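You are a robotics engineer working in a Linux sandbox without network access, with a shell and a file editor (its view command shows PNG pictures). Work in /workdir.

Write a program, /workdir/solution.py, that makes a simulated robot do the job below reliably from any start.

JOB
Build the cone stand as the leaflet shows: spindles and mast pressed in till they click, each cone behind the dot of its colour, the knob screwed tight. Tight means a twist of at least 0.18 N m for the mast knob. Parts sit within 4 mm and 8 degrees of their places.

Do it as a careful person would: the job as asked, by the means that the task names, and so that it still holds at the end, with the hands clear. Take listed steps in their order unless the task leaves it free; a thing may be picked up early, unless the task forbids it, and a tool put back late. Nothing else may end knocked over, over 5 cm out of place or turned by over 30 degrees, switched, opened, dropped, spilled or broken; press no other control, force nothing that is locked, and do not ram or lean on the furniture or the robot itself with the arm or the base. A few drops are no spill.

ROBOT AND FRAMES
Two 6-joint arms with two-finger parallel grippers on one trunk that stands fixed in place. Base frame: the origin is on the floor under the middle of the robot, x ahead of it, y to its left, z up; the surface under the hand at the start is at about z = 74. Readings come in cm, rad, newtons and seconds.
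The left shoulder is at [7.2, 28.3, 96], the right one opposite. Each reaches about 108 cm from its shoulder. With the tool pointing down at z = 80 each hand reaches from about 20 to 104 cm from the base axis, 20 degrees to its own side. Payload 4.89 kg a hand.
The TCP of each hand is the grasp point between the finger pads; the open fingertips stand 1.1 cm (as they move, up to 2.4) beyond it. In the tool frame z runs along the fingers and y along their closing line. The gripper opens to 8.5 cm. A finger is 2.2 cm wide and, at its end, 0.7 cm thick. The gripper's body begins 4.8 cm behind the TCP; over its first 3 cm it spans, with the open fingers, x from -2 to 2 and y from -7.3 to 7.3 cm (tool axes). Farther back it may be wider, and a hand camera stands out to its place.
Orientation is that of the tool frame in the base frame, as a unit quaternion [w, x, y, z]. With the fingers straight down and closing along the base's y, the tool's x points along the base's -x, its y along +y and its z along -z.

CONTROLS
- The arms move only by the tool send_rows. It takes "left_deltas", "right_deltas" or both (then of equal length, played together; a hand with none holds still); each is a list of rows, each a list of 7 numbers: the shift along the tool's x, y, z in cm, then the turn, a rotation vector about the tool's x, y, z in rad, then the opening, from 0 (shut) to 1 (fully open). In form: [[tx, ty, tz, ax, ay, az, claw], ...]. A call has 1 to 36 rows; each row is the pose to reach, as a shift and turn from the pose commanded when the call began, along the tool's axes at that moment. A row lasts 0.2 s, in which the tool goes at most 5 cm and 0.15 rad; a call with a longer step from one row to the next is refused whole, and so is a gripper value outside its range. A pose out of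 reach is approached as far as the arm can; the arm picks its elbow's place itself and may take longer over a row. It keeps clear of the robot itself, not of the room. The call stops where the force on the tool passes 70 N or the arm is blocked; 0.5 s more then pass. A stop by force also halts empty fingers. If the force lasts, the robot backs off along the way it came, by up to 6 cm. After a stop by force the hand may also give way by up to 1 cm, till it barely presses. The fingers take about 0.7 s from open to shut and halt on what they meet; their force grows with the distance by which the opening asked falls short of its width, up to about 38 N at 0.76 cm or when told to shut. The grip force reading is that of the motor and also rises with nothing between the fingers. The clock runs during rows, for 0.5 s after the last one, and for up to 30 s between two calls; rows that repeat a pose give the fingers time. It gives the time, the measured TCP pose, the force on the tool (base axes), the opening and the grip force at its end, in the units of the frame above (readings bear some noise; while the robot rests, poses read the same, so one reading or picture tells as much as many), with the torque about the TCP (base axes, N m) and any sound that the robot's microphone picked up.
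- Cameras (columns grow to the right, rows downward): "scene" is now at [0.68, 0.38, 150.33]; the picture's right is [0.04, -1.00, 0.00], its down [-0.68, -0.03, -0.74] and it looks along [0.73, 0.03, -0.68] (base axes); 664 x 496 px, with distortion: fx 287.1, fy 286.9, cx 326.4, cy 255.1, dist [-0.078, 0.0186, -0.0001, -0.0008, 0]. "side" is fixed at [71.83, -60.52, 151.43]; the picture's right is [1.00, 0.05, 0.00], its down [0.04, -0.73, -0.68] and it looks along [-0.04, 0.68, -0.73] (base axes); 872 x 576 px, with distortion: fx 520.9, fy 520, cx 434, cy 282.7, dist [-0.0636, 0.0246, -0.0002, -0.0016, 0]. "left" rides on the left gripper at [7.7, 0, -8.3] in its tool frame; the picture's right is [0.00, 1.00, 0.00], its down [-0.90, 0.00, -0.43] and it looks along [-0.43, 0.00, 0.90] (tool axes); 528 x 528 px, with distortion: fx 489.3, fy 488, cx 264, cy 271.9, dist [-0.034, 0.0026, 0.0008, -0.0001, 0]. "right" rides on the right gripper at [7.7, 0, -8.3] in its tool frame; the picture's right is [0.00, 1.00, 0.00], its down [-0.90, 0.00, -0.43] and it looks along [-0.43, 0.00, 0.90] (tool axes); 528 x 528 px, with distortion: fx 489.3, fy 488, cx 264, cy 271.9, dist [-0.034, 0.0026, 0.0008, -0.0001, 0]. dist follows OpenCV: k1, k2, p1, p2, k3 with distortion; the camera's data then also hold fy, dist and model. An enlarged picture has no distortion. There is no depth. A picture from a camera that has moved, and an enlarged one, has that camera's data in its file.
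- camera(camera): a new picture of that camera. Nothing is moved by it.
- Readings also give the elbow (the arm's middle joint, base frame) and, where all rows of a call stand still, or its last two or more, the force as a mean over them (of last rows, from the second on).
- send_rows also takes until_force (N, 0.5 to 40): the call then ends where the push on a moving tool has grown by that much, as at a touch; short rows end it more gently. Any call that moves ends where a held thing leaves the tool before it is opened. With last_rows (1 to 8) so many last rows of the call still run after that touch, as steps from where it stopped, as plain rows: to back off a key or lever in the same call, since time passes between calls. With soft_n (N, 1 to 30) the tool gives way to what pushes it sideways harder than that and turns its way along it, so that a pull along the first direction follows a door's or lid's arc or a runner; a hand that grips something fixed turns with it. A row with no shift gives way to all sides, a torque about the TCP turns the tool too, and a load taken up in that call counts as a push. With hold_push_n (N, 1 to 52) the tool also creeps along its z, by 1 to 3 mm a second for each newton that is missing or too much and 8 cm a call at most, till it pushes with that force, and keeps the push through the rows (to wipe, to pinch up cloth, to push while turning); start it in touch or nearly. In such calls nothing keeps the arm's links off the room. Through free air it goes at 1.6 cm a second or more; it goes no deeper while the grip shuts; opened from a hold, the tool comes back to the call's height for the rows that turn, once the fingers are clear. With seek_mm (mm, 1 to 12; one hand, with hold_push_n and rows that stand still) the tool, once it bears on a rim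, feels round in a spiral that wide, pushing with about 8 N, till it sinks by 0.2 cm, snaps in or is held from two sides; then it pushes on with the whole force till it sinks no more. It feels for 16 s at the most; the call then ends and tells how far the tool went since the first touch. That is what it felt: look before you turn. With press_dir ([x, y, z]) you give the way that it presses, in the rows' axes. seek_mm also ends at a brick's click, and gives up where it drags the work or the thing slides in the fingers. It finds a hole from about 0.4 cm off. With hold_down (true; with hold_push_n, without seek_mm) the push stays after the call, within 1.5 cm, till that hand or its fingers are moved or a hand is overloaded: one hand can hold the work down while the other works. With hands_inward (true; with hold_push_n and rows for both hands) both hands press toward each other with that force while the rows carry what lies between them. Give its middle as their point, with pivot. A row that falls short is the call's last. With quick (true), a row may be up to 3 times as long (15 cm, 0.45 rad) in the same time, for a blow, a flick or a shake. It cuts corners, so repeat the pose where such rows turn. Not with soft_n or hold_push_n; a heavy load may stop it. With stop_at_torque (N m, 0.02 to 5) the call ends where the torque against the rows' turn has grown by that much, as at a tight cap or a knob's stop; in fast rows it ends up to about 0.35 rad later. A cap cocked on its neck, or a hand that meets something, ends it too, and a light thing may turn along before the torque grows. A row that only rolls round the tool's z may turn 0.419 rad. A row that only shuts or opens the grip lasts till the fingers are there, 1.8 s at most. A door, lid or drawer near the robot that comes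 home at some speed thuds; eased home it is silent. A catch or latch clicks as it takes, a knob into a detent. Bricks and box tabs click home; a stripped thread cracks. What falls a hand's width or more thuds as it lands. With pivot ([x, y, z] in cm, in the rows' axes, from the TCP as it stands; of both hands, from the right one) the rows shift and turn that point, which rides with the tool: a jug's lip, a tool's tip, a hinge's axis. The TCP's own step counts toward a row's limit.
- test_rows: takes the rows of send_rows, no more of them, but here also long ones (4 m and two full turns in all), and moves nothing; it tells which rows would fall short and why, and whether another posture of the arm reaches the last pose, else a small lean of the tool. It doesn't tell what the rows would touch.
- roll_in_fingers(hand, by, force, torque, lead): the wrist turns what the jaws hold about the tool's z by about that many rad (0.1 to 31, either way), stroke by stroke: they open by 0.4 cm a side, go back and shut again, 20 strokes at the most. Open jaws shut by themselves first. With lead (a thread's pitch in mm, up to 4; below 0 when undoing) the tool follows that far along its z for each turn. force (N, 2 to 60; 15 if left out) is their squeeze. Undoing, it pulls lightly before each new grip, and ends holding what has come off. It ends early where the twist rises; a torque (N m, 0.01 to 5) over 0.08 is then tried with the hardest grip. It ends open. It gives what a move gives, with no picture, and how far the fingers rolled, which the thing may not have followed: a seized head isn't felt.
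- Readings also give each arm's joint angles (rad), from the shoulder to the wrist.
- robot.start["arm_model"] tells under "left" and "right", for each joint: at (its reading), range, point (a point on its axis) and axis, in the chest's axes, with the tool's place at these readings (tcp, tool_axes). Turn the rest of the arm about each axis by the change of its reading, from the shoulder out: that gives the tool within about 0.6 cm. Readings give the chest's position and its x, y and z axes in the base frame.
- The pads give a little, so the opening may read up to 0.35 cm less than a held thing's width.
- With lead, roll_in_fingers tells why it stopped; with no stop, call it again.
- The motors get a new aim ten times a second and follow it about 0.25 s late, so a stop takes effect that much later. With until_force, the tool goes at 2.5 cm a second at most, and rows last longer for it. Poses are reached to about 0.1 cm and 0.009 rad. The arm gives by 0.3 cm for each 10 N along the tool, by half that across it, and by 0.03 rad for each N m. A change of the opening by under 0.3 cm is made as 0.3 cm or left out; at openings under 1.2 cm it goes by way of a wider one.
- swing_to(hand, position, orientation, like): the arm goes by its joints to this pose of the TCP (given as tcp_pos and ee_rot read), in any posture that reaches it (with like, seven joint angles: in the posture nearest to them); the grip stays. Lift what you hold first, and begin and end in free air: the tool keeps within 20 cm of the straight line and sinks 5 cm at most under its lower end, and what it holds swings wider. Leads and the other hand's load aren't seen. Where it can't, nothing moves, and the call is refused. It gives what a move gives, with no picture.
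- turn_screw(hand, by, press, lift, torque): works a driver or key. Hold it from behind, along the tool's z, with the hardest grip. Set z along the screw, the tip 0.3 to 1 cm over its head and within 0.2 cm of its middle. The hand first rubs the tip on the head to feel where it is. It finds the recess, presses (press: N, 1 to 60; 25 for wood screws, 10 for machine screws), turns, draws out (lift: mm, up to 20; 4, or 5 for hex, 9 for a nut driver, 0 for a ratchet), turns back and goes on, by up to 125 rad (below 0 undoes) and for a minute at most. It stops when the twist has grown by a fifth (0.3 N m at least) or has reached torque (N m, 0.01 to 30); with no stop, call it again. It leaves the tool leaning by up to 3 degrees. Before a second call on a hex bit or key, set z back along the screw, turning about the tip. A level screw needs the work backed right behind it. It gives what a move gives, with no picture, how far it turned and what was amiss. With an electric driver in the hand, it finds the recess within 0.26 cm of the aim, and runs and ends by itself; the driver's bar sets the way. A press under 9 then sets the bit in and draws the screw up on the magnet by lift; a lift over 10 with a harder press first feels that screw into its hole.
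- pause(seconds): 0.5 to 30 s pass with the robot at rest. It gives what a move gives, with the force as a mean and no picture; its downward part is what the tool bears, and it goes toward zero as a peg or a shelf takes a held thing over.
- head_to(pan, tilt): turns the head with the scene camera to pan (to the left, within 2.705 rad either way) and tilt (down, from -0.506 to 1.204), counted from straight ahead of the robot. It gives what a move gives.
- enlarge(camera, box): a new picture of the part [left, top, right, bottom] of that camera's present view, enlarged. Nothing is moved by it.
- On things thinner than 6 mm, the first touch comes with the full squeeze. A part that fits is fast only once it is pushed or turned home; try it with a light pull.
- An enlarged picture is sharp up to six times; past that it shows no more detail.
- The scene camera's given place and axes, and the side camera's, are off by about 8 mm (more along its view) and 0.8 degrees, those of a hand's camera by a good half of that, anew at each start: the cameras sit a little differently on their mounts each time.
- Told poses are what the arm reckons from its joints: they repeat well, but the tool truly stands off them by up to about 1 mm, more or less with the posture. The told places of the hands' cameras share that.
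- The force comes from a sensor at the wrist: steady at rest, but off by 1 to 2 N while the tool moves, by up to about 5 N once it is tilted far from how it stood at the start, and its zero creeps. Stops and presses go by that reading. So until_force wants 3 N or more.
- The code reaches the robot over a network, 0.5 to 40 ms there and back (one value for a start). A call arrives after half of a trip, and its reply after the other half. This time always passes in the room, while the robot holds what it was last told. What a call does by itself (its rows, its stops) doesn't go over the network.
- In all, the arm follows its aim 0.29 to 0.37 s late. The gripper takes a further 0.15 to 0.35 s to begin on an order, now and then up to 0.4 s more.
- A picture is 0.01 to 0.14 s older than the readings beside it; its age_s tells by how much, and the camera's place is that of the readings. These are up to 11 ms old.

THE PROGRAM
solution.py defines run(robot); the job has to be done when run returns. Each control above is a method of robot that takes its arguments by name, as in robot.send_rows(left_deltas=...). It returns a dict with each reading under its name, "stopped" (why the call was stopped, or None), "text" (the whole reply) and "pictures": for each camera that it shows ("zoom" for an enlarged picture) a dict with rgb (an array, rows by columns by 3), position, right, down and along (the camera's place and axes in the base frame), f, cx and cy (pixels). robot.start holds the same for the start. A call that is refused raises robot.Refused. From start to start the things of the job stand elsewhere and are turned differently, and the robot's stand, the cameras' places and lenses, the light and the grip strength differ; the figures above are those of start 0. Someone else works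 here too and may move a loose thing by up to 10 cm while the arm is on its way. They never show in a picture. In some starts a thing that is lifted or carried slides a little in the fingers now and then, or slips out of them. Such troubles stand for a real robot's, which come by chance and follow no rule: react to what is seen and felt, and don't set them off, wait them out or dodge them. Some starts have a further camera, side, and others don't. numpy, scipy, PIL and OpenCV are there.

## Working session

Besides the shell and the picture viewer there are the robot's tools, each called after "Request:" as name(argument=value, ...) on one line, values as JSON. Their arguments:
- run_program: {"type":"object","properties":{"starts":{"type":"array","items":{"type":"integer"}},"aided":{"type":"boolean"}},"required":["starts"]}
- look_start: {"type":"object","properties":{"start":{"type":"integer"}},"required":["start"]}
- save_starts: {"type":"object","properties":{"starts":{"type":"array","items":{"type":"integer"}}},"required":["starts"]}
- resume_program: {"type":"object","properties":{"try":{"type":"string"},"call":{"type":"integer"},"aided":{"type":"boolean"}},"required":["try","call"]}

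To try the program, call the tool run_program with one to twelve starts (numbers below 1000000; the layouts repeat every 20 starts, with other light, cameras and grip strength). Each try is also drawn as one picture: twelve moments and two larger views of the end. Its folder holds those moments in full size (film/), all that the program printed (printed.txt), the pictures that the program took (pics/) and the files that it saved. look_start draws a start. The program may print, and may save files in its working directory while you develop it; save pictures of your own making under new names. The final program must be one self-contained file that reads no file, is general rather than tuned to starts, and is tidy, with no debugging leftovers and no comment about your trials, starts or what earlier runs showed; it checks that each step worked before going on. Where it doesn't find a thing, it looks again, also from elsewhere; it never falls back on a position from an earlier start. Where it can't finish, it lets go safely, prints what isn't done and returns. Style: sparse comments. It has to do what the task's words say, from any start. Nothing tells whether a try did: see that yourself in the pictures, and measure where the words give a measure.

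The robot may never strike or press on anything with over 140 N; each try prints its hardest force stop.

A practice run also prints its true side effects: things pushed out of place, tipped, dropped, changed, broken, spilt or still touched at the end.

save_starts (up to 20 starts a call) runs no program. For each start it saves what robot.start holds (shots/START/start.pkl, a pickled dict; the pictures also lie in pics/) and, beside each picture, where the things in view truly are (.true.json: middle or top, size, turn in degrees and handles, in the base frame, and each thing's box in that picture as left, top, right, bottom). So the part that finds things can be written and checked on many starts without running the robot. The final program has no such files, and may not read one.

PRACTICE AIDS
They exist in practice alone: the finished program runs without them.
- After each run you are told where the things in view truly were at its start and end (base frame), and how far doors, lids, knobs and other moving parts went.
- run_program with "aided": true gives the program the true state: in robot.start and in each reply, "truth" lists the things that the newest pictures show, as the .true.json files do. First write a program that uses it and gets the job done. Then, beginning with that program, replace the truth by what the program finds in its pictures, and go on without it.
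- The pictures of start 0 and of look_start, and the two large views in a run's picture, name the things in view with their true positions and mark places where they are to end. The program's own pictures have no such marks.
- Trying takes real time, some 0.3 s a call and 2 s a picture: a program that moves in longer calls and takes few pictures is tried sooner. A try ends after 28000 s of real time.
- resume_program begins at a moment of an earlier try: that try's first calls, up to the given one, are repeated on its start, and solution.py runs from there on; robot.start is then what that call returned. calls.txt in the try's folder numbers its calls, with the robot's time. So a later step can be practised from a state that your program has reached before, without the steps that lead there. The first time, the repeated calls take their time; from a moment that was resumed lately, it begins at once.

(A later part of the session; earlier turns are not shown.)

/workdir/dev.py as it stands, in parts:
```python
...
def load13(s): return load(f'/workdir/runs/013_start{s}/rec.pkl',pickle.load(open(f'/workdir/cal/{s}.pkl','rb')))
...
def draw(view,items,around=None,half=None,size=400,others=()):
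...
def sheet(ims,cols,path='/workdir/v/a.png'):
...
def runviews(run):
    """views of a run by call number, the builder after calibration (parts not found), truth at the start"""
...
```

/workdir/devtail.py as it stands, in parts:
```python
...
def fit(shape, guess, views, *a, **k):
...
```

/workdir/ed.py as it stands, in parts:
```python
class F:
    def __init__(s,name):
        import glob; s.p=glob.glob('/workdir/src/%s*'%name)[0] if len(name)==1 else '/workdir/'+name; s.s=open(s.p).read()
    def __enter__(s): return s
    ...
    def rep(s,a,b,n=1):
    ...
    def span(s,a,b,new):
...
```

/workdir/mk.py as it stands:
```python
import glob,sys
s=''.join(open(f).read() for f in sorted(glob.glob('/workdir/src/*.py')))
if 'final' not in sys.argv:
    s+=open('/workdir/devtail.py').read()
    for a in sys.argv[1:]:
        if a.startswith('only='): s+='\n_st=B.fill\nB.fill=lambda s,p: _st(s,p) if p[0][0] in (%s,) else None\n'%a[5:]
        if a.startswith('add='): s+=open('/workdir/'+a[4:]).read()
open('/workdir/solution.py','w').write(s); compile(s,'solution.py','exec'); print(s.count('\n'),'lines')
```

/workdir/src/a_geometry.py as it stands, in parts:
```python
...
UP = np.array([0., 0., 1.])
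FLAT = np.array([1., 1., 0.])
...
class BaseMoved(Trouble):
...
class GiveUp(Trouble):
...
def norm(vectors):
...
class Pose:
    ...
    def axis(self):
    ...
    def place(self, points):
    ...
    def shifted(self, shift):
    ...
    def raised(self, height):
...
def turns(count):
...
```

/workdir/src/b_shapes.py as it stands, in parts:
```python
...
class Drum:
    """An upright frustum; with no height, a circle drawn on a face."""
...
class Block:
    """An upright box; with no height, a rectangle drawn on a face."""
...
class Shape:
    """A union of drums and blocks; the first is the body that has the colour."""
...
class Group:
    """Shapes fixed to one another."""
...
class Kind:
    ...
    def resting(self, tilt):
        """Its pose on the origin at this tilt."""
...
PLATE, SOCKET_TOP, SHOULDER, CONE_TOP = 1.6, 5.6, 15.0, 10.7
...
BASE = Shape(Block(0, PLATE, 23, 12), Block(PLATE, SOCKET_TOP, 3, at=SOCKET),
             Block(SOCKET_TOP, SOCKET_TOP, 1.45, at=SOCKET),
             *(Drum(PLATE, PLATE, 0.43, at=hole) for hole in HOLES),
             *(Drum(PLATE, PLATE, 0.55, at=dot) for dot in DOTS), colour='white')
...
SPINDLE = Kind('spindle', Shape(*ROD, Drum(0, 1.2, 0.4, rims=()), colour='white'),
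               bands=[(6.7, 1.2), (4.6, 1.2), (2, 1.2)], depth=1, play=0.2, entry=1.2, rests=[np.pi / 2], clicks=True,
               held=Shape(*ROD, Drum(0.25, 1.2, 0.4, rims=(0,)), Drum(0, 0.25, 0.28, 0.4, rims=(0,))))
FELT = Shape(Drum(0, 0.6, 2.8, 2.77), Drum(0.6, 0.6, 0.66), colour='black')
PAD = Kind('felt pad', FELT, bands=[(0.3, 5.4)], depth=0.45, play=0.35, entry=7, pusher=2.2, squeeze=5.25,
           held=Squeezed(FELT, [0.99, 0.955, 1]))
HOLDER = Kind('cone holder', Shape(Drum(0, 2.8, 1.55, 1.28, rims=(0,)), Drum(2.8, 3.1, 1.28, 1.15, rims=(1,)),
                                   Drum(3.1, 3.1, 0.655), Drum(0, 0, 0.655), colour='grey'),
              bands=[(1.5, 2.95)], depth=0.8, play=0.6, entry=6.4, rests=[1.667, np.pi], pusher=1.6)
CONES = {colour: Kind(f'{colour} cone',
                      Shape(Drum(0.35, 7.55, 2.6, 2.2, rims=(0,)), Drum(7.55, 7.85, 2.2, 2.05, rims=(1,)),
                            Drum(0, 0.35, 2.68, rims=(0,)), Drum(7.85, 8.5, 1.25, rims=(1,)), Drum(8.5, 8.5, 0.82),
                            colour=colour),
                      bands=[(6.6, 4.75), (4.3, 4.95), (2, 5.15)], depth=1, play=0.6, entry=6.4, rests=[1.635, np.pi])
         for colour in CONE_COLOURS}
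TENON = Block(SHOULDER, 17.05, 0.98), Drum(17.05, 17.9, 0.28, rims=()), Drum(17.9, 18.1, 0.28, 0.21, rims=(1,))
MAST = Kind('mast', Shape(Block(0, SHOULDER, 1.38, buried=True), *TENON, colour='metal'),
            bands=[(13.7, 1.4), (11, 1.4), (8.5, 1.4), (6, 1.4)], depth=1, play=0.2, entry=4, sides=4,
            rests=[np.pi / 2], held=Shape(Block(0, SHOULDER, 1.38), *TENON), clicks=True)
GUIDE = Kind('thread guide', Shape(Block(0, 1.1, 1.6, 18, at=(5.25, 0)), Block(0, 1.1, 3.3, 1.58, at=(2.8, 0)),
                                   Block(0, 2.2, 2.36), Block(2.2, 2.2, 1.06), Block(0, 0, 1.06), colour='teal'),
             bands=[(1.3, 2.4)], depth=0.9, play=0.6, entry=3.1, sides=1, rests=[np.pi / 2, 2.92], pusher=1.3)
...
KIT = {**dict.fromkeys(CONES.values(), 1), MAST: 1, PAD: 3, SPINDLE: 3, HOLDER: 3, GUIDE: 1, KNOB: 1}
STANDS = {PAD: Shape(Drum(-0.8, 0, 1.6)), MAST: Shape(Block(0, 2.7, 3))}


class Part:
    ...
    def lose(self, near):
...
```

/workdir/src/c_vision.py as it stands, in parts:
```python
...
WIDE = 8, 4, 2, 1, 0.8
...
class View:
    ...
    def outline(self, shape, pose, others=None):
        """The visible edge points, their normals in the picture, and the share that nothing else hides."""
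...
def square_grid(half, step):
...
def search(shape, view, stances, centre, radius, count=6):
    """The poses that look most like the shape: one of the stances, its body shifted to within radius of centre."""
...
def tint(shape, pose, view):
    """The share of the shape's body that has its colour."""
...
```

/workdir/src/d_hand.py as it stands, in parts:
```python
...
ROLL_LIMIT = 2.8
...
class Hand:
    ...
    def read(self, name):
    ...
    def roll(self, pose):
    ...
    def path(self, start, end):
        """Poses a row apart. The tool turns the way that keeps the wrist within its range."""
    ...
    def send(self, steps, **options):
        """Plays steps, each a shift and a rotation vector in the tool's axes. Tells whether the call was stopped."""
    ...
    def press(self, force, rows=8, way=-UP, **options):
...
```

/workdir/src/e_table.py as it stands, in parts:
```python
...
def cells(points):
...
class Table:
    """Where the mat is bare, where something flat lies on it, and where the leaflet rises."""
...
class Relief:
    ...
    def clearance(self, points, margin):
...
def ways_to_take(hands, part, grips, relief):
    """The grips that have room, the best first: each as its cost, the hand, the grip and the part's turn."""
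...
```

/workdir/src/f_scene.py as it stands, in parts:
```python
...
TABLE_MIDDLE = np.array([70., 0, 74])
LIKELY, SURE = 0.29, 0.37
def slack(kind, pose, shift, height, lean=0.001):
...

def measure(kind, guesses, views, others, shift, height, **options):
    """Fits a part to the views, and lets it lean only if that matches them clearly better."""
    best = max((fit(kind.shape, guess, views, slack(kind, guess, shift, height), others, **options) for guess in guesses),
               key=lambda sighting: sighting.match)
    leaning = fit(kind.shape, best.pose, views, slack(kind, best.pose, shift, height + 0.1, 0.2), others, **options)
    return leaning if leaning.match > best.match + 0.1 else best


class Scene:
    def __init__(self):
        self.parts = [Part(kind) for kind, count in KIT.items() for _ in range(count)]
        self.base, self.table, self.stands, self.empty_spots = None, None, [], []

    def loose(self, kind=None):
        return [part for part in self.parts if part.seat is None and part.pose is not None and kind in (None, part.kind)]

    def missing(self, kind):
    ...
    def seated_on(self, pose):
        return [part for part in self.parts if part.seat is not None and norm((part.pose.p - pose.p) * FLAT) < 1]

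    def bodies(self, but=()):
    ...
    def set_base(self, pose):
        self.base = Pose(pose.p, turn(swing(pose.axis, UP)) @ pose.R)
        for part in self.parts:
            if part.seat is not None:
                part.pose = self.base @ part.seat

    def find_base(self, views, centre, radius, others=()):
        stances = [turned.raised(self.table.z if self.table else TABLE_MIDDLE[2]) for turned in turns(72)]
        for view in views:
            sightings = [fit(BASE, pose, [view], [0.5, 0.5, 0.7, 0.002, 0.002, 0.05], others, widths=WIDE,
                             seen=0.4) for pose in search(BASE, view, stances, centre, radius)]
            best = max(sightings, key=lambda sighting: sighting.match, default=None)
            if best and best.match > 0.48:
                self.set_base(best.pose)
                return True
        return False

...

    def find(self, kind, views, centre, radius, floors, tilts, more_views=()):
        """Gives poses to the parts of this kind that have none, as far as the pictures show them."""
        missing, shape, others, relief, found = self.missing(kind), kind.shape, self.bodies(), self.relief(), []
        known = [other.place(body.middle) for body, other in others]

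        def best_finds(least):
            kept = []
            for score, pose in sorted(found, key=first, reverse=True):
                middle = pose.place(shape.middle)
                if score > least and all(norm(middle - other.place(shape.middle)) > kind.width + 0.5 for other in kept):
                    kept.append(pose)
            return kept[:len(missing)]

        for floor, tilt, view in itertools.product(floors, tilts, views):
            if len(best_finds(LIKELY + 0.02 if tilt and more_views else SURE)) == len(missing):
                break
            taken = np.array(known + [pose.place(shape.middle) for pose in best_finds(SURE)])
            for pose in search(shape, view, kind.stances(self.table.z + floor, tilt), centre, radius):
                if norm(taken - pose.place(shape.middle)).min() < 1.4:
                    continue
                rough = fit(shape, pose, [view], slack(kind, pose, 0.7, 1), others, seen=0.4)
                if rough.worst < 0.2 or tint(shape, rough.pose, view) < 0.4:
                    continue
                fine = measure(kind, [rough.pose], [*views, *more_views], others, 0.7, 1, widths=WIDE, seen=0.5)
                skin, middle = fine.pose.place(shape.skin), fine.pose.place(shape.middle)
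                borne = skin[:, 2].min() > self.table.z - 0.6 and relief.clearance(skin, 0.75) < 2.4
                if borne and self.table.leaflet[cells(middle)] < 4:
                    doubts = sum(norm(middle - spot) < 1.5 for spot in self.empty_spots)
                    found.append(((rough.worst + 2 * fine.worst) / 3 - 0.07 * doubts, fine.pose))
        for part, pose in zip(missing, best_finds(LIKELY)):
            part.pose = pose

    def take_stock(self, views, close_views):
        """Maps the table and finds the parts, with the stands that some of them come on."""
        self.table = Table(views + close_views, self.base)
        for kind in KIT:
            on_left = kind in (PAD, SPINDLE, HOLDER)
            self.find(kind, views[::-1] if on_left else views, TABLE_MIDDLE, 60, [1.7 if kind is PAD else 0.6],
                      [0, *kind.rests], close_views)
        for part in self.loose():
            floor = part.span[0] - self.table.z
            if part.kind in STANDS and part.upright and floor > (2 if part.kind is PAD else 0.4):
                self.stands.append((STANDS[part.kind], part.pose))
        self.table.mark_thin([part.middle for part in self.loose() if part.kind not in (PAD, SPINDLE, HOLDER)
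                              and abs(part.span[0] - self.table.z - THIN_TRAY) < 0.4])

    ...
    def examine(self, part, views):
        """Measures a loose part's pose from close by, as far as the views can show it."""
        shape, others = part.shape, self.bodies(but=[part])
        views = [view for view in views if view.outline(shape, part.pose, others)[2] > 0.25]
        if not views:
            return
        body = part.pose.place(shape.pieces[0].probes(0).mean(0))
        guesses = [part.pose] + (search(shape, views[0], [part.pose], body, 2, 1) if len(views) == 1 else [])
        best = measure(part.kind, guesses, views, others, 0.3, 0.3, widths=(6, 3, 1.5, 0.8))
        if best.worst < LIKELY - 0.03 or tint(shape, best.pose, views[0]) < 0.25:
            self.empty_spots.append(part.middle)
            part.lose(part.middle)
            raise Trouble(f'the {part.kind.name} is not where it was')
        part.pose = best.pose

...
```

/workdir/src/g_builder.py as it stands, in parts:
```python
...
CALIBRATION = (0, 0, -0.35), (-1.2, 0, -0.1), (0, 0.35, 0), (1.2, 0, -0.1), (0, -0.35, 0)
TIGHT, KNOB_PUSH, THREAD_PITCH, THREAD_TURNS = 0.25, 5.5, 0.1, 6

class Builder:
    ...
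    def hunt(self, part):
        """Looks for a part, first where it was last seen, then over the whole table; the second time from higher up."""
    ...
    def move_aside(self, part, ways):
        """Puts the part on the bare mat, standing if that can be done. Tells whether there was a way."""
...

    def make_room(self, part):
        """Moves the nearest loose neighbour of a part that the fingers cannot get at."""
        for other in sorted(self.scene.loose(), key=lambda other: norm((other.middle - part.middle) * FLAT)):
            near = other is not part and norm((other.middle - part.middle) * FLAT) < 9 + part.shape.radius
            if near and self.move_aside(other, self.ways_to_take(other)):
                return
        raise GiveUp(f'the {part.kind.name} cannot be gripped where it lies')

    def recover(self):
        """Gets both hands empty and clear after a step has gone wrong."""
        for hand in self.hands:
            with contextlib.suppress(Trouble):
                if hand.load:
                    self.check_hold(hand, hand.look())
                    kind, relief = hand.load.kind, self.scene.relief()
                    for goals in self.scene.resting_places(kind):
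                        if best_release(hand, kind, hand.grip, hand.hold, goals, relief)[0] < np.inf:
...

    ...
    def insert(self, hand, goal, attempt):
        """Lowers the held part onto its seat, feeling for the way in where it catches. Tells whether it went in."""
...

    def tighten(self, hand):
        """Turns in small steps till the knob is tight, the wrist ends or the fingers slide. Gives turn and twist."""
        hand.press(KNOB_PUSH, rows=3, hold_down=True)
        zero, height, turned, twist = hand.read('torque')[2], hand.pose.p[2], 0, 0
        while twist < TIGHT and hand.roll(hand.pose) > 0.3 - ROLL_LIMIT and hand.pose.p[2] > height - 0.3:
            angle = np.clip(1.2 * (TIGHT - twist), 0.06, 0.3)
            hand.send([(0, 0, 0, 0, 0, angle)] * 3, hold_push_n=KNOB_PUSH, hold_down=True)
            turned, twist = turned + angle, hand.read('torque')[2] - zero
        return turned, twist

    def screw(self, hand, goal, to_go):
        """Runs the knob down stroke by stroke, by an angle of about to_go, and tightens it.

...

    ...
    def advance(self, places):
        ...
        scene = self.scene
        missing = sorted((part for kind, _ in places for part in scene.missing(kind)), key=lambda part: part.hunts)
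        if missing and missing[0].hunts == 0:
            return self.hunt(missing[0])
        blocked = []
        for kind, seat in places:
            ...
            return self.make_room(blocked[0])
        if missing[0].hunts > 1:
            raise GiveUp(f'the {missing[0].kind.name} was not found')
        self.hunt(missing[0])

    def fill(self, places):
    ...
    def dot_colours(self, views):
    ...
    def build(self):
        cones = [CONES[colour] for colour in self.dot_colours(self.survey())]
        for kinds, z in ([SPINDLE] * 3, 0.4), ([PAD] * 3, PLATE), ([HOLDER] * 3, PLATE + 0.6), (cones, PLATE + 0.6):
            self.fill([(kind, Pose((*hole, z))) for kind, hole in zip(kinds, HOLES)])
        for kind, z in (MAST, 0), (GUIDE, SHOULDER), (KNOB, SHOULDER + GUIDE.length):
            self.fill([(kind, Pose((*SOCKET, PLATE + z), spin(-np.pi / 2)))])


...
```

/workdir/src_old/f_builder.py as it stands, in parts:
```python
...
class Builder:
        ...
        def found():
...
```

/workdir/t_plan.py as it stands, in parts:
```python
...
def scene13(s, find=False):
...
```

```bash
cd /workdir; cat ed.py; cat > /tmp/e1.py <<'E'
import sys; sys.path.insert(0,'/workdir')
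from ed import F
with F('f') as f:
    f.span("    def find_base(", "    def find(self, kind", '''    def seated(self, kinds=KIT):
        return [part for part in self.parts if part.seat is not None and part.kind in kinds]

    def stand(self, parts):
        return Group([(BASE, Pose())] + [(part.shape, part.seat) for part in parts])

    def find_base(self, views, centre, radius, others=()):
        stances = [turned.raised(self.table.z if self.table else TABLE_MIDDLE[2]) for turned in turns(72)]
        stand = self.stand(self.seated())
        for view in views:
            sightings = [fit(stand, pose, [view], [0.5, 0.5, 0.7, 0.002, 0.002, 0.05], others, widths=WIDE, seen=0.4)
                         for pose in search(BASE, view, stances, centre, radius)]
            best = max(sightings, key=lambda sighting: sighting.match, default=None)
            if best and best.match > (0.38 if self.seated() else 0.48):
                self.set_base(best.pose)
                return True
        return False

    def track_base(self, view, carried=()):
        """Measures the stand anew, by the parts that have no play, and gives its pose as this view shows it."""
        fixed = self.seated([SPINDLE, MAST, GUIDE])
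        stand, others, best = self.stand(fixed), [*self.bodies(but=fixed)[1:], *carried], None
        for shift in sorted(square_grid(0.6, 0.6), key=norm):
            sighting = fit(stand, self.base.shifted(shift), [view], [0.4, 0.4, 0.1, 0.002, 0.002, 0.02], others,
                           widths=WIDE, seen=0.05)
            best = sighting if best is None or sighting.match > best.match else best
            if best.match > 0.48:
                break
        if best.match < 0.25:
            raise BaseMoved('the base is not where it was')
        self.set_base(best.pose)
        return best.pose

    def doubts(self, point):
        return sum(norm(point - spot) < 1.5 for spot in self.doubtful_spots)

    def doubt(self, part):
        self.doubtful_spots.append(part.middle)
        part.lose(part.middle)

''')
    f.rep("self.stands, self.empty_spots = None", "self.stands, self.doubtful_spots = None")
    f.rep("len(best_finds(LIKELY + 0.02 if tilt and more_views else SURE))", "len(best_finds(SURE))")
    f.rep('''                if borne and self.table.leaflet[cells(middle)] < 4:
                    doubts = sum(norm(middle - spot) < 1.5 for spot in self.empty_spots)
                    found.append(((rough.worst + 2 * fine.worst) / 3 - 0.07 * doubts, fine.pose))
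''','''                if borne and self.table.leaflet[cells(middle)] < 2:
                    handicap = 0.07 * self.doubts(middle) + 0.04 * (tilt != tilts[0])
                    found.append(((rough.worst + 2 * fine.worst) / 3 - handicap, fine.pose))
''')
    f.rep('''            self.empty_spots.append(part.middle)
            part.lose(part.middle)
''','''            self.doubt(part)
''')
    f.rep("[part for part in self.parts if part.seat is not None and norm((part.pose.p - pose.p) * FLAT) < 1]","[part for part in self.seated() if norm((part.pose.p - pose.p) * FLAT) < 1]")
    f.rep('''        for part in self.parts:
            if part.seat is not None:
                part.pose = self.base @ part.seat
''','''        for part in self.seated():
            part.pose = self.base @ part.seat
''')
with F('g') as f:
    f.span("    def make_room(", "    def recover(", '''    def make_room(self, part):
        """Has a part that the fingers cannot get at looked for anew; if it is still there, moves a neighbour."""
        scene = self.scene
        for other in sorted(scene.loose(), key=lambda other: norm((other.middle - part.middle) * FLAT)):
            near = other is not part and norm((other.middle - part.middle) * FLAT) < 9 + part.shape.radius
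            if near and scene.doubts(part.middle) and self.move_aside(other, self.ways_to_take(other)):
                return
        scene.doubt(part)

''')
    f.span("    def tighten(", "    def screw(", '''    def tighten(self, hand):
        """Turns in small steps till the knob is tight, the wrist ends or the fingers slide. Gives turn and twist."""
        hand.press(KNOB_PUSH, rows=3, hold_down=True)
        zero, height, turned, twists, twist = hand.read('torque')[2] / 2, hand.pose.p[2], 0, [0] * 4, 0
        while twist < TIGHT and hand.roll(hand.pose) > 0.3 - ROLL_LIMIT and hand.pose.p[2] > height - 0.3:
            angle = np.clip(1.2 * (TIGHT - twists[-1]), 0.04, 0.3)
            hand.send([(0, 0, 0, 0, 0, angle)] * 3, hold_push_n=KNOB_PUSH, hold_down=True)
            twists.append(hand.read('torque')[2] - zero)
            turned, twist = turned + angle, max(np.mean(twists[-2:]), np.mean(twists[-4:]) + 0.025)
        return turned, twist

''')
    f.rep("TIGHT, KNOB_PUSH, THREAD_PITCH, THREAD_TURNS = 0.25,","TIGHT, KNOB_PUSH, THREAD_PITCH, THREAD_TURNS = 0.24,")
with F('b') as f:
    f.rep("squeeze=5.25","squeeze=5.17")
E
python3 /tmp/e1.py; grep -n "kind.rests" src/*.py
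```

```text
class F:
    def __init__(s,name):
        import glob; s.p=glob.glob('/workdir/src/%s*'%name)[0] if len(name)==1 else '/workdir/'+name; s.s=open(s.p).read()
    def __enter__(s): return s
    def __exit__(s,t,*a):
        if t is None: open(s.p,'w').write(s.s)
    def rep(s,a,b,n=1):
        assert s.s.count(a)==n,(s.s.count(a),a); s.s=s.s.replace(a,b)
    def span(s,a,b,new):
        assert s.s.count(a)==1,(s.s.count(a),a); i=s.s.index(a); j=s.s.index(b,i+1) if b else len(s.s); s.s=s.s[:i]+new+s.s[j:]
src/f_scene.py:129:                      [0, *kind.rests], close_views)
src/f_scene.py:144:                self.find(kind, views, centre, 22, [0.6], [0, *kind.rests])
src/f_scene.py:167:        for tilt in [*kind.rests[:1], 1.1] if kind is SPINDLE else [0, *kind.rests[:1]]:
src/g_builder.py:97:            scene.find(kind, views, spot, 22, [0.6], [0, *kind.rests])
src/g_builder.py:100:                scene.find(kind, views, spot, 16, floors, [0, *kind.rests, 0.4, 0.8, 1.2])
```

```bash
cd /workdir; cat > /tmp/e1.py <<'E'
import sys; sys.path.insert(0,'/workdir')
from ed import F
with F('g') as f:
    f.rep("scene.find(kind, views, spot, 22, [0.6], [0, *kind.rests])","scene.find(kind, views, spot, 22, [0.6], [*kind.rests, 0])")
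    f.rep('''        hand.press(KNOB_PUSH, rows=3, hold_down=True)
        zero, height, turned, twists, twist = hand.read('torque')[2] / 2, hand.pose.p[2], 0, [0] * 4, 0
''','''        zero = hand.read('torque')[2]
        hand.press(KNOB_PUSH, rows=3, hold_down=True)
        zero, height = (zero + hand.read('torque')[2]) / 2, hand.pose.p[2]
        turned, twist, twists = 0, 0, [0] * 4
''')
E
python3 /tmp/e1.py; cat t_plan.py; time python3 t_plan.py 11 16 2>&1 | cut -c1-150
```

```text
from dev import *
class Rb: pass
def scene13(s, find=False):
    start,H,V=load13(s); T=truths(start['truth']); Rb.start=start; b=Builder(Rb); sc=b.scene; sc.set_base(T[0][2])
    views=[v for v in V if v.tag=='survey']; close=[v for v in V if v.tag=='cal']
    def fake(kind,*a):
        for p,po in zip([p for p in sc.parts if p.kind is kind],[(po,tt) for _,sh,po,tt in T if sh is kind.shape]):
            po,tt=po; p.pose=po if tt['tilt']<20 else Pose(np.r_[tt['centre'][:2],74])@kind.resting(kind.rests[0])
    if not find: sc.find=fake
    sc.take_stock(views,close)
    if find: print(s,' | '.join('%s %s'%(kind.name[:6],' '.join('-' if p.pose is None else '%.1f'%min(norm((p.middle-tt['centre'])[:2]) for _,sh,po,tt in T if sh is kind.shape) for p in sc.parts if p.kind is kind)) for kind in KIT),len(sc.stands))
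    for kind in KIT:
        if sc.missing(kind): fake(kind)
    return b,sc,T
STEPS=[]
for kinds,z in ([SPINDLE]*3,.4),([PAD]*3,PLATE),([HOLDER]*3,2.2),(list(CONES.values()),2.2): STEPS+=[(k,Pose((*h,z))) for k,h in zip(kinds,HOLES)]
STEPS+=[(k,Pose((*SOCKET,PLATE+z),spin(-np.pi/2))) for k,z in ((MAST,0),(GUIDE,15),(KNOB,17.2))]
def plan(b,part,seat):
    sc=b.scene; kind=part.kind; ways=b.ways_to_take(part); goals=[sc.base@seat@a for a in kind.alike]
    way=best_way(ways if part.upright or kind.clicks else [],kind,goals,sc.relief([part,*sc.seated_on(goals[0])]),kind is KNOB)
    if way: return 'direct',way
    relief=sc.relief([part])
    for goals in sc.resting_places(kind) if ways else ():
        if way:=best_way(ways,kind,goals,relief): return ('stand' if goals[0].axis[2]>.9 else 'lay'),way
    return ('noway' if ways else 'blocked'),None
if __name__=='__main__':
  for s in map(int,sys.argv[1:]):
    t=time.time(); b,sc,T=scene13(s,True); out=['%.0fs'%(time.time()-t)]; t=time.time()
    for kind,seat in STEPS:
        part=min(sc.loose(kind),key=lambda p:norm(p.middle-sc.base.place(seat.p))); tag,pl=plan(b,part,seat)
        if pl:
            h,g,tu=pl; tool=part.pose@tu@g.pose; cst,lift=rate(h,kind,part.pose,g,tool,sc.relief_round(part))
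            out.append('%s%s%s y%.0f t%.2f%s c%.1f%s'%(kind.name[:2],'' if tag=='direct' else '*'+tag,h.side[0].upper(),np.degrees(np.arctan2(-tool.R[0,1],tool.R[1,1])),angle_between(g.pose.axis,-UP),'N'*int(g.opening-g.width<1.5),cst,' l%.1f'%lift if lift else ''))
        else: out.append(kind.name+' '+tag)
        part.seat=seat; sc.set_base(sc.base)
        if not ways_to_take(b.hands,part,kind.pushes(),sc.relief_round(part)): out.append('NOPUSH')
    print('   ',' | '.join(out),'%.0fs'%(time.time()-t),flush=True)
11 red co 0.1 | yellow 0.2 | blue c 0.0 | mast 0.3 | felt p 0.1 0.1 0.1 | spindl 0.1 0.1 0.1 | cone h 0.1 0.1 0.1 | thread 0.1 | knob 0.1 4
    8s | spL y-0 t0.00 c0.7 | spL y-0 t0.00 c0.8 | spL y0 t0.00 c0.9 | feL y0 t0.00 c1.3 | feL y0 t0.00 c1.7 | feL y0 t0.00 c1.5 | coL y0 t0.00 c0.8 |
16 red co 0.1 | yellow 0.2 | blue c 0.1 | mast 0.2 | felt p 0.1 0.1 0.1 | spindl 0.0 0.1 0.1 | cone h 0.1 0.1 0.1 | thread 0.1 | knob 0.1 4
    56s | spL y-0 t0.00 c0.6 | spL y0 t0.00 c0.7 | spL y0 t0.00 c0.5 | feL y-45 t0.00 c1.6 | feL y-15 t0.00N c1.3 | feL y-15 t0.00 c1.1 | coL y-0 t0.0
real	1m13.823s
user	1m15.175s
sys	0m8.978s
```

```bash
cd /workdir; cat > t_x.py <<'E'
from dev import *
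for run in sys.argv[1:]:
    b,V,T=runviews(run); t=time.time()
    b.scene.take_stock(b.views,b.close); sc=b.scene
    print(run,' | '.join('%s %s'%(kind.name[:6],' '.join('-' if p.pose is None else '%.1f'%min(norm((p.middle-tt['centre'])[:2]) for _,sh,po,tt in T if sh is kind.shape) for p in sc.parts if p.kind is kind)) for kind in KIT),len(sc.stands),'%.0fs'%(time.time()-t))
E
cp t_x.py t_stock.py; (python3 t_stock.py runs/018_start11 runs/017_start11 &  python3 t_stock.py runs/018_start16 runs/017_start16; wait); python3 mk.py
```

```text
runs/018_start11 red co 0.1 | yellow 0.1 | blue c 0.1 | mast - | felt p 0.1 0.1 0.1 | spindl 0.2 0.1 0.3 | cone h 0.1 0.0 0.0 | thread 0.0 | knob 0.0 3 55s
runs/017_start11 red co 0.0 | yellow 0.1 | blue c 0.0 | mast 0.0 | felt p 0.1 0.1 0.1 | spindl 0.2 0.2 0.1 | cone h 0.1 0.0 0.0 | thread 0.0 | knob 0.1 4 45s
runs/018_start16 red co 0.1 | yellow 0.2 | blue c 0.1 | mast 0.1 | felt p 0.1 0.1 0.1 | spindl 0.1 0.0 0.2 | cone h 0.1 0.2 0.0 | thread 0.1 | knob 0.1 4 63s
runs/017_start16 red co 0.1 | yellow 0.2 | blue c 0.1 | mast 0.1 | felt p 0.1 0.0 0.1 | spindl 0.1 0.0 0.2 | cone h 0.1 0.1 0.1 | thread 0.1 | knob 0.1 4 48s
1632 lines
```

```bash
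cd /workdir; ./lg 018_start11 "find \(" 200 | head -10; cat > t_x.py <<'E'
from dev import *
import dev
b,V,T=runviews('runs/018_start11'); sc=b.scene
tr=[t for t in T if t[0]=='mast'][0]; print(tr[2].p,tr[3]['yaw'], sc.table.leaflet[cells(tr[2].p)])
for k,sh,po,tt in T:
    if k=='cone': [p for p in sc.parts if p.shape is sh][0].pose=po
ims=[]
for v in b.views:
    if v.outline(MAST.shape,tr[2])[2]>.3:
        C=search(MAST.shape,v,MAST.stances(74.6,0),TABLE_MIDDLE,60); print('view',[round(float(norm((c.p-tr[2].p)[:2])),1) for c in C])
        for c in C:
            if norm((c.p-tr[2].p)[:2])<2:
                rough = fit(MAST.shape, c, [v], slack(MAST, c, 0.7, 1), sc.bodies(), seen=0.4)
                fine = measure(MAST, [rough.pose], b.views+b.close, sc.bodies(), 0.7, 1, widths=WIDE, seen=0.5)
                print(rough.match,rough.worst,tint(MAST.shape,rough.pose,v),fine.match,fine.worst,fine.pose.p)
        s=fit(MAST.shape,tr[2],[v],slack(MAST,tr[2],.7,1),sc.bodies(),seen=.4); print(' truth',s.match,s.worst,tint(MAST.shape,s.pose,v))
        ims.append(draw(v,[],tr[2].p+9*UP,14,450))
sheet(ims,3)
E
python3 t_x.py
```

```text
 38 66.4 find ('red cone', ['[ 77.74 -17.7 74.76] ax[ 0. 0 1.] yaw0'])
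 38 66.4 find ('yellow cone', ['[ 86.56 -18.06 74.77] ax[ 0. 0 1.] yaw0'])
 38 66.4 find ('blue cone', ['[ 68.95 -17.29 74.76] ax[ 0. 0 1.] yaw0'])
 38 66.4 find ('mast', ['[100.36 19.94 78.67] ax[ 0.99 0 -0.13] yaw-117'])
 38 66.4 find ('felt pad', ['[89.57 21.77 76.51] ax[0. 0. 1.] yaw-0', '[72.56 21.74 76.51] ax[0. 0. 1.] yaw-0', '[81.08 21.77 76.5 ] ax[0. 0. 1.] yaw-0'])
 38 66.4 find ('spindle', ['[80.84 35.55 74.66] ax[ 0. 0 1.] yaw0', '[72.42 35.54 74.59] ax[ 0. 0 1.] yaw0', '[89.17 35.56 74.89] ax[0 0. 1.] yaw0'])
 38 66.4 find ('cone holder', ['[80.99 29.77 75.72] ax[ 0. 0 1.] yaw0', '[79.1 41.7 74.06] ax[0. 0. 1.] yaw0', '[100.31 -2.02 75.3 ] ax[-0.17 -0.98 0.08] yaw-104'])
 38 66.4 find ('thread guide', ['[ 77.25 -30.98 74.64] ax[0 0. 1.] yaw-93'])
 38 66.4 find ('knob', ['[ 68.36 -26.58 74.74] ax[0. 0. 1.] yaw0'])
[ 87.5 -25.4  74.8] -92.0 0.0
view [0.2, 16.8, 23.1, 11.8, 2.4, 23.8]
0.39501680463013467 0.27443177747096686 1.0 0.39052392911428896 0.27932725158654975 [ 87.765 -25.379  74.477]
 truth 0.38491684294540807 0.26377499858048625 1.0
```

View /workdir/v/a.png

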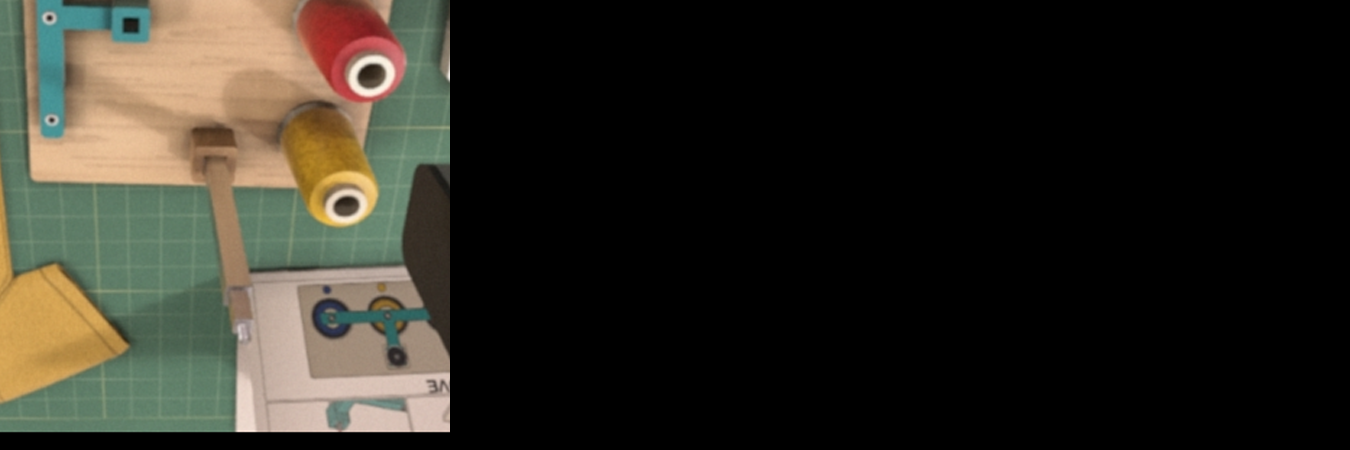

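```bash
cd /workdir; cat > t_sc.py <<'E'
from dev import *
from t_plan import scene13
import t_plan
def survey(name):
    if name.isdigit():
        b,sc,T=scene13(int(name)); start,H,V=load13(int(name))
        return sc,[v for v in V if v.tag=='survey'],[v for v in V if v.tag=='cal'],T
    b,V,T=runviews('runs/'+name); sc=b.scene
    for kind in KIT:
        for p,(po,tt) in zip([p for p in sc.parts if p.kind is kind],[(po,tt) for _,sh,po,tt in T if sh is kind.shape]):
            p.pose=po if tt['tilt']<20 else Pose(np.r_[tt['centre'][:2],74])@kind.resting(kind.rests[0])
    return sc,b.views,b.close,T
if __name__=='__main__':
  kind=eval(sys.argv[1])
  for name in sys.argv[2:]:
    sc,views,close,T=survey(name); t=time.time()
    true=[tt['centre'] for _,sh,po,tt in T if sh is kind.shape]
    ks=list(KIT); 
    for p in sc.parts:
        if ks.index(p.kind)>=ks.index(kind): p.pose=None
    others,relief,shape=sc.bodies(),sc.relief(),kind.shape; known=np.array([o.place(bd.middle) for bd,o in others]); out=[]
    for tilt,view in itertools.product([0,*kind.rests],views):
        for pose in search(shape,view,kind.stances(74.6+1.1*(kind is PAD),tilt),TABLE_MIDDLE,60):
            if norm(known-pose.place(shape.middle)).min()<1.4: continue
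            rough=fit(shape,pose,[view],slack(kind,pose,.7,1),others,seen=.4)
            if rough.worst<.15 or tint(shape,rough.pose,view)<.4: continue
            fine=measure(kind,[rough.pose],views+close,others,.7,1,widths=WIDE,seen=.5)
            skin,middle=fine.pose.place(shape.skin),fine.pose.place(shape.middle)
            if skin[:,2].min()>sc.table.z-.6 and relief.clearance(skin,.75)<2.4 and sc.table.leaflet[cells(middle)]<2:
                d=[norm(middle-c) for c in true]
                out.append(((rough.worst+2*fine.worst)/3,(rough.match+2*fine.match)/3,fine.views,tilt,int(np.argmin(d)) if min(d)<1 else -1 if min(d)>3 else -2,middle))
    out.sort(key=lambda o:-o[0]); s=''
    for k in range(len(true)):
        o=[o for o in out if o[4]==k]; s+=' T %.2f/%.2f n%d t%.1f'%o[0][:4] if o else ' T -'
    for o in [o for o in out if o[4]==-1][:2]: s+=' | F %.2f/%.2f n%d t%.1f %s'%(*o[:4],o[5].round())
    print(name,s,'%.0fs'%(time.time()-t),flush=True)
E
export OMP_NUM_THREADS=1 OPENBLAS_NUM_THREADS=1; (python3 t_sc.py MAST 0 1 2 3 4 5 8 9 > /tmp/a1 2>&1 & python3 t_sc.py MAST 11 13 16 18 018_start11 018_start16 017_start11 017_start16 > /tmp/a2 2>&1; wait); cat /tmp/a1 /tmp/a2
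```

```text
0  T 0.43/0.51 n1 t0.0 | F 0.24/0.32 n10 t1.6 [87. 22. 75.] | F 0.23/0.24 n0 t1.6 [100. -24.  76.] 36s
1  T 0.44/0.52 n2 t0.0 | F 0.35/0.47 n8 t1.6 [90.  5. 75.] | F 0.35/0.47 n8 t1.6 [90.  5. 75.] 33s
2  T 0.37/0.47 n2 t0.0 | F 0.60/0.68 n1 t1.6 [89. 52. 78.] | F 0.32/0.35 n2 t1.6 [ 97. -39.  76.] 33s
3  T 0.46/0.48 n1 t0.0 | F 0.38/0.42 n2 t1.6 [ 97. -30.  76.] | F 0.25/0.32 n9 t1.6 [81. 14. 75.] 30s
4  T 0.41/0.49 n2 t0.0 | F 0.56/0.56 n1 t1.6 [58. 56. 75.] | F 0.50/0.50 n1 t1.6 [56. 56. 74.] 34s
5  T 0.38/0.44 n1 t0.0 | F 0.40/0.44 n1 t1.6 [ 90. -53.  75.] | F 0.29/0.33 n10 t0.0 [ 81. -21.  83.] 34s
8  T 0.27/0.44 n2 t0.0 | F 0.37/0.46 n2 t1.6 [54. 21. 77.] | F 0.30/0.33 n13 t1.6 [54. 13. 75.] 36s
9  T 0.27/0.36 n3 t0.0 | F 0.38/0.45 n1 t1.6 [59. 61. 75.] | F 0.19/0.25 n3 t1.6 [ 87. -22.  75.] 35s
11  T 0.40/0.42 n1 t0.0 | F 0.28/0.40 n8 t1.6 [88. 19. 75.] | F 0.24/0.32 n2 t1.6 [70. -5. 75.] 33s
13  T 0.43/0.48 n2 t0.0 | F 0.36/0.48 n1 t0.0 [ 88. -57.  84.] | F 0.33/0.42 n11 t1.6 [75. -8. 74.] 33s
16  T 0.31/0.41 n2 t0.0 | F 0.29/0.32 n2 t1.6 [ 48. -24.  77.] | F 0.27/0.29 n1 t1.6 [89. 60. 74.] 36s
18  T 0.31/0.47 n2 t0.0 | F 0.25/0.29 n1 t0.0 [ 83. -23.  84.] | F 0.22/0.36 n11 t1.6 [72. 18. 75.] 33s
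018_start11  T 0.28/0.39 n1 t0.0 | F 0.26/0.34 n3 t1.6 [88. 37. 76.] | F 0.26/0.37 n10 t1.6 [88. 18. 75.] 33s
018_start16  T 0.32/0.36 n2 t0.0 | F 0.27/0.28 n2 t0.0 [ 74. -26.  85.] | F 0.27/0.32 n5 t0.0 [77.  3. 83.] 38s
017_start11  T 0.31/0.39 n1 t0.0 | F 0.31/0.34 n12 t1.6 [ 70. -14.  74.] | F 0.30/0.33 n12 t1.6 [ 70. -14.  74.] 33s
017_start16  T 0.32/0.38 n2 t0.0 | F 0.22/0.29 n3 t1.6 [ 82. -25.  76.] | F 0.21/0.26 n5 t0.0 [77.  3. 83.] 37s
```

```bash
cd /workdir; ./lg 018_start16 'examine mast|hold.*|plan mast' 200 | grep -A4 'plan mast'; for r in 015_start0 015_start7; do ./lg $r 'mast' 200 | head -5; done; cat > t_x.py <<'E'
from t_sc import *
ims=[]
for name in '8','9','16','018_start11','13','18':
    sc,views,close,T=survey(name); tr=[t for t in T if t[0]=='mast'][0]
    sh=Shape(Block(2.7,SHOULDER,1.38,buried=True),Block(0,2.7,3),*TENON,colour='metal')
    v=max(views,key=lambda v:v.outline(sh,tr[2],[])[2])
    s=fit(sh,tr[2],[v],slack(MAST,tr[2],.3,.3),[],widths=WIDE); print(name,s.match,s.worst,s.pose.p-tr[2].p)
    ims+=[draw(v,[],tr[2].p+8*UP,9,330),draw(v,[(sh,s.pose)],tr[2].p+8*UP,9,330)]
sheet(ims,4)
E
python3 t_x.py
```

```text
319 588.5 plan mast right z13.7 tilt0.00 w1.4/3.1 [ 70.95 -26.26 89.81] ax[ 0. 0. -1.] yaw179
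321 591.9 examine mast [ 70.91 -26.33 74.82] ax[0 0 1.] yaw-1 m[0.61 0.62] w[0.6 0.6] tint1.00 ERR[0.01 0.07 0.07] tilt0 yaw-91.0
323 594.5 examine mast [ 70.89 -26.33 74.86] ax[0 0. 1.] yaw-1 m[0.6 0.6] w[0.58 0.58] tint1.00 ERR[-0.01 0.07 0.11] tilt0 yaw-91.0
326 601.2 take hold [ 0.09 0. 15.08] ax[0 0. -1.] yaw180 w1.39
330 607.4 check_hold hold [ 0.12 0.05 15.04] ax[0 0 -1.] yaw180 tight0.59 sunk0.59 any0.63 ERR[-0.04 0.04 0.11] tilt0 yaw-81.0
 38 68.5 find ('mast', ['[ 88.53 -19.2 74.15] ax[ 0. 0 1.] yaw18'])
 38 68.5 plan ('mast', ('right', '[ 88.33 -19.27 89.24] ax[ 0.14 0.05 -0.99] yaw-162'))
 40 89.2 examine mast [ 88.13 -19.54 74.4 ] ax[ 0. 0 1.] yaw6 m[0.41 0.51] w[0.37 0.48] tint1.00
 43 93.3 examine mast [ 87.85 -19.65 74.9 ] ax[0 0 1.] yaw3 m[0.55 0.55] w[0.52 0.54] tint1.00
 59 122.8 step ==== DONE mast
 38 66.6 find ('mast', ['[ 79.95 -29.41 74.62] ax[ 0. 0 1.] yaw-1'])
 38 66.6 plan ('mast', ('right', '[ 79.95 -29.42 89.73] ax[0 0. -1.] yaw179'))
 40 84.1 examine mast [ 79.81 -29.45 74.75] ax[ 0. 0 1.] yaw-2 m[0.62 0.62] w[0.62 0.6 ] tint1.00
 43 87.9 examine mast [ 79.78 -29.43 74.82] ax[ 0. 0 1.] yaw-2 m[0.58 0.57] w[0.55 0.54] tint1.00
 59 116.2 step ==== DONE mast
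8 0.380330515923992 0.3038867523525169 [-0.073 -0.162  0.115]
9 0.43375759472912806 0.4002858029812629 [-0.006  0.147 -0.09 ]
16 0.42965134803238986 0.3494914237966862 [-0.009 -0.029  0.133]
018_start11 0.40233154444504166 0.372737843714918 [-0.052 -0.029 -0.037]
13 0.5357930141892516 0.530735946028196 [-0.003  0.085 -0.151]
18 0.4451273990128856 0.4182344996013011 [ 0.036 -0.248  0.045]
```

View /workdir/v/a.png

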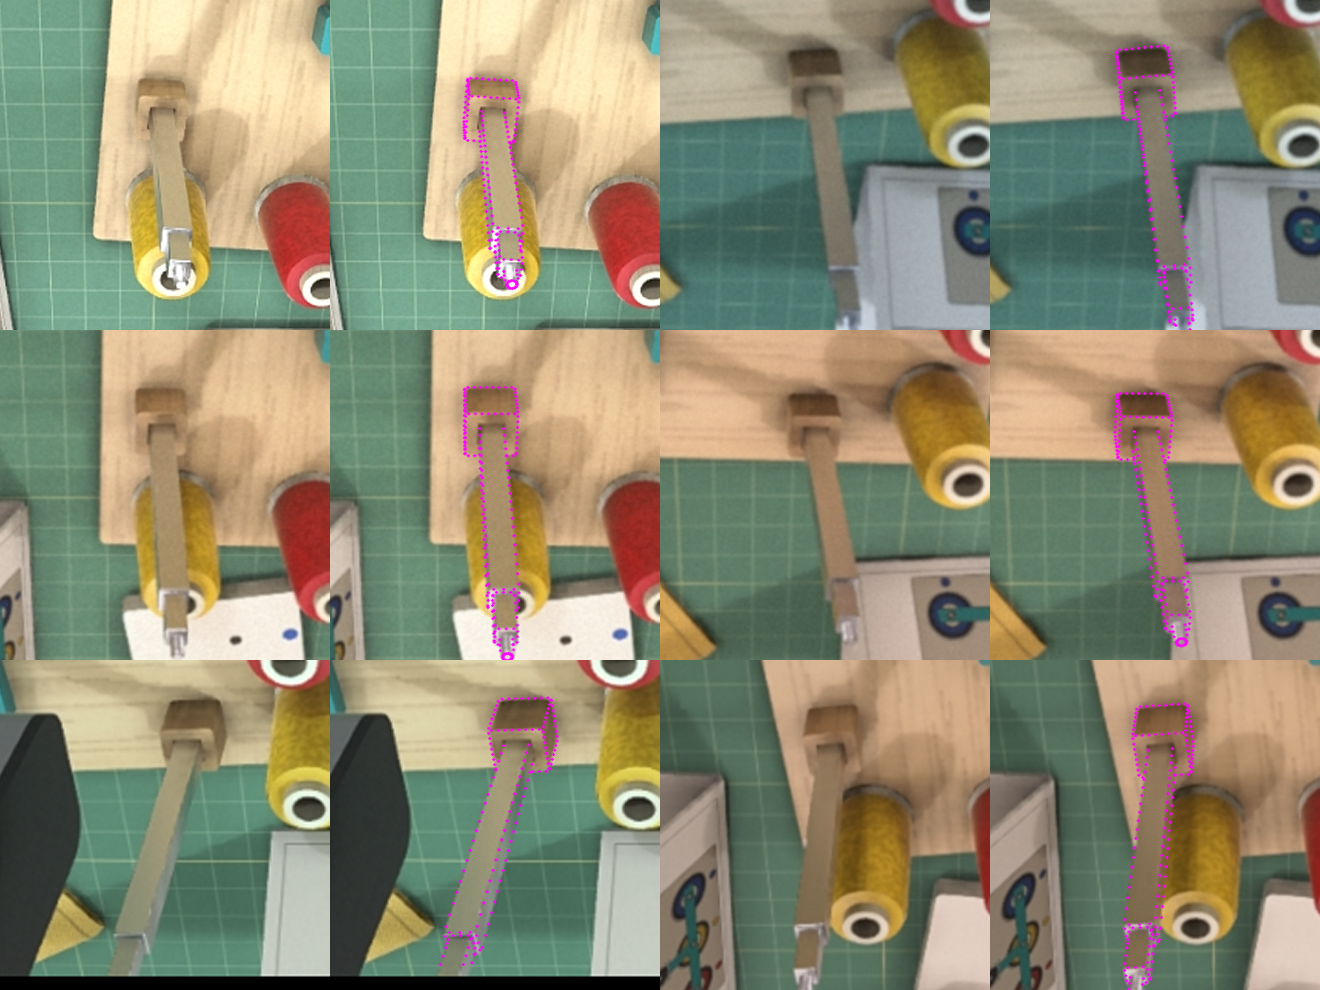

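```bash
cd /workdir; cat > /tmp/e1.py <<'E'
import sys; sys.path.insert(0,'/workdir')
from ed import F
with F('b') as f:
    f.rep("STANDS = {PAD: Shape(Drum(-0.8, 0, 1.6)), MAST: Shape(Block(0, 2.7, 3))}\n",
          "STANDS = {PAD: Shape(Drum(-0.8, 0, 1.6)), MAST: Shape(Block(0, 2.7, 3))}\nMAST_IN_STAND = Shape(*MAST.shape.pieces, *STANDS[MAST].pieces)\n")
with F('f') as f:
    f.span("def measure(", "class Scene", '''def measure(kind, guesses, views, others, shift, height, **options):
    """Fits a part to the views, and lets it lean only if that matches them clearly better."""
    sightings = []
    for shape in [kind.shape] + [MAST_IN_STAND] * int(kind is MAST and guesses[0].axis[2] > 0.9):
        best = max((fit(shape, guess, views, slack(kind, guess, shift, height), others, **options) for guess in guesses),
                   key=lambda sighting: sighting.match)
        leaning = fit(shape, best.pose, views, slack(kind, best.pose, shift, height + 0.1, 0.2), others, **options)
        sightings.append(leaning if leaning.match > best.match + 0.1 else best)
    return max(sightings, key=lambda sighting: sighting.worst)


''')
    f.rep('''        for part, pose in zip(missing, best_finds(LIKELY)):
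            part.pose = pose
''','''        for part, pose in zip(missing, best_finds(LIKELY)):
            part.pose = pose
        for part, pose in zip(missing, best_finds(0.2)):
            part.last_seen = pose.place(shape.middle) if part.last_seen is None else part.last_seen
''')
    f.rep("0.04 * (tilt != tilts[0])","0.03 * (tilt > 0)")
    f.span("    def take_stock(", "        for part in self.loose():", '''    def take_stock(self, views, close_views):
        self.table = Table(views + close_views, self.base)
        for kind in KIT:
            on_left = kind in (PAD, SPINDLE, HOLDER)
            self.find(kind, views[::-1] if on_left else views, TABLE_MIDDLE, 60, [1.7 if kind is PAD else 0.6],
                      [0] if kind is MAST else [0, *kind.rests], close_views)

    def note_supports(self):
        """Infers the stands and the trays' heights from the parts on them."""
''')
with F('g') as f:
    f.rep("scene.find(kind, views, spot, 22, [0.6], [*kind.rests, 0])","scene.find(kind, views, spot, 22, [0.6], [0, *kind.rests])")
    f.rep('''        cones = [CONES[colour] for colour in self.dot_colours(self.survey())]
''','''        cones = [CONES[colour] for colour in self.dot_colours(self.survey())]
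        for part in self.scene.parts:
            if part.pose is None:
                self.hunt(part)
        self.scene.note_supports()
''')
    f.rep('''        missing = sorted((part for kind, _ in places for part in scene.missing(kind)), key=lambda part: part.hunts)
        if missing and missing[0].hunts == 0:
            return self.hunt(missing[0])
''','''        for part in scene.parts:
            if part.pose is None and part.hunts == 0:
                return self.hunt(part)
''')
    f.rep('''        if missing[0].hunts > 1:
            raise GiveUp(f'the {missing[0].kind.name} was not found')
        self.hunt(missing[0])
''','''        part = min((part for kind, _ in places for part in scene.missing(kind)), key=lambda part: part.hunts)
        if part.hunts > 1:
            raise GiveUp(f'the {part.kind.name} was not found')
        self.hunt(part)
''')
with F('t_plan.py') as f:
    f.rep("    sc.take_stock(views,close)\n","    sc.take_stock(views,close); sc.note_supports()\n")
with F('t_sc.py') as f:
    f.rep("itertools.product([0,*kind.rests],views)","itertools.product([0] if kind is MAST else [0,*kind.rests],views)")
E
python3 /tmp/e1.py
export OMP_NUM_THREADS=1 OPENBLAS_NUM_THREADS=1; (python3 t_sc.py MAST 0 1 2 3 4 5 8 9 > /tmp/a1 2>&1 & python3 t_sc.py MAST 11 13 16 18 018_start11 018_start16 017_start11 017_start16 > /tmp/a2 2>&1; wait); cat /tmp/a1 /tmp/a2
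```

```text
0  T 0.48/0.52 n3 t0.0 | F 0.15/0.17 n2 t0.0 [ 72. -30.  83.] | F 0.15/0.17 n2 t0.0 [ 66. -18.  83.] 8s
1  T 0.49/0.53 n2 t0.0 | F 0.34/0.39 n2 t0.0 [ 83. -31.  82.] | F 0.29/0.35 n2 t0.0 [ 84. -31.  83.] 9s
2  T 0.45/0.47 n2 t0.0 | F 0.30/0.38 n1 t0.0 [73.  9. 83.] | F 0.27/0.37 n1 t0.0 [73.  9. 83.] 9s
3  T 0.46/0.48 n1 t0.0 | F 0.16/0.20 n2 t0.0 [70. 31. 84.] | F 0.14/0.16 n7 t0.0 [67.  6. 84.] 7s
4  T 0.42/0.49 n2 t0.0 | F 0.19/0.21 n2 t0.0 [73. 31. 84.] | F 0.17/0.19 n2 t0.0 [75. 30. 84.] 8s
5  T 0.38/0.44 n1 t0.0 | F 0.29/0.33 n10 t0.0 [ 81. -21.  83.] | F 0.16/0.21 n1 t0.0 [ 73. -48.  83.] 10s
8  T 0.33/0.45 n2 t0.0 | F 0.20/0.23 n2 t0.0 [ 75. -36.  84.] | F 0.17/0.22 n2 t0.0 [ 77. -38.  84.] 8s
9  T 0.32/0.40 n3 t0.0 | F 0.16/0.24 n3 t0.0 [84.  1. 83.] | F 0.15/0.18 n2 t0.0 [70. 36. 84.] 9s
11  T 0.40/0.42 n1 t0.0 | F 0.14/0.19 n2 t0.0 [70. 34. 84.] | F 0.12/0.17 n2 t0.0 [77. 35. 84.] 6s
13  T 0.46/0.51 n3 t0.0 | F 0.36/0.48 n1 t0.0 [ 88. -57.  84.] | F 0.29/0.36 n3 t0.0 [ 84. -16.  84.] 10s
16  T 0.33/0.43 n2 t0.0 | F 0.16/0.23 n10 t0.0 [78.  3. 83.] | F 0.14/0.20 n2 t0.0 [ 73. -32.  83.] 9s
18  T 0.32/0.45 n2 t0.0 | F 0.28/0.34 n2 t0.0 [ 83. -23.  83.] | F 0.16/0.26 n7 t0.0 [64. -9. 83.] 9s
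018_start11  T 0.34/0.40 n1 t0.0 | F 0.17/0.23 n1 t0.0 [78. 36. 84.] | F 0.17/0.21 n1 t0.0 [79. 35. 84.] 8s
018_start16  T 0.35/0.39 n2 t0.0 | F 0.27/0.28 n2 t0.0 [ 74. -26.  85.] | F 0.27/0.32 n5 t0.0 [77.  3. 83.] 9s
017_start11  T 0.35/0.40 n1 t0.0 | F 0.17/0.22 n1 t0.0 [78. 36. 84.] | F 0.16/0.18 n1 t0.0 [80. 34. 85.] 6s
017_start16  T 0.38/0.40 n2 t0.0 | F 0.22/0.27 n10 t0.0 [76.  3. 84.] | F 0.21/0.24 n2 t0.0 [ 76. -26.  85.] 10s
```

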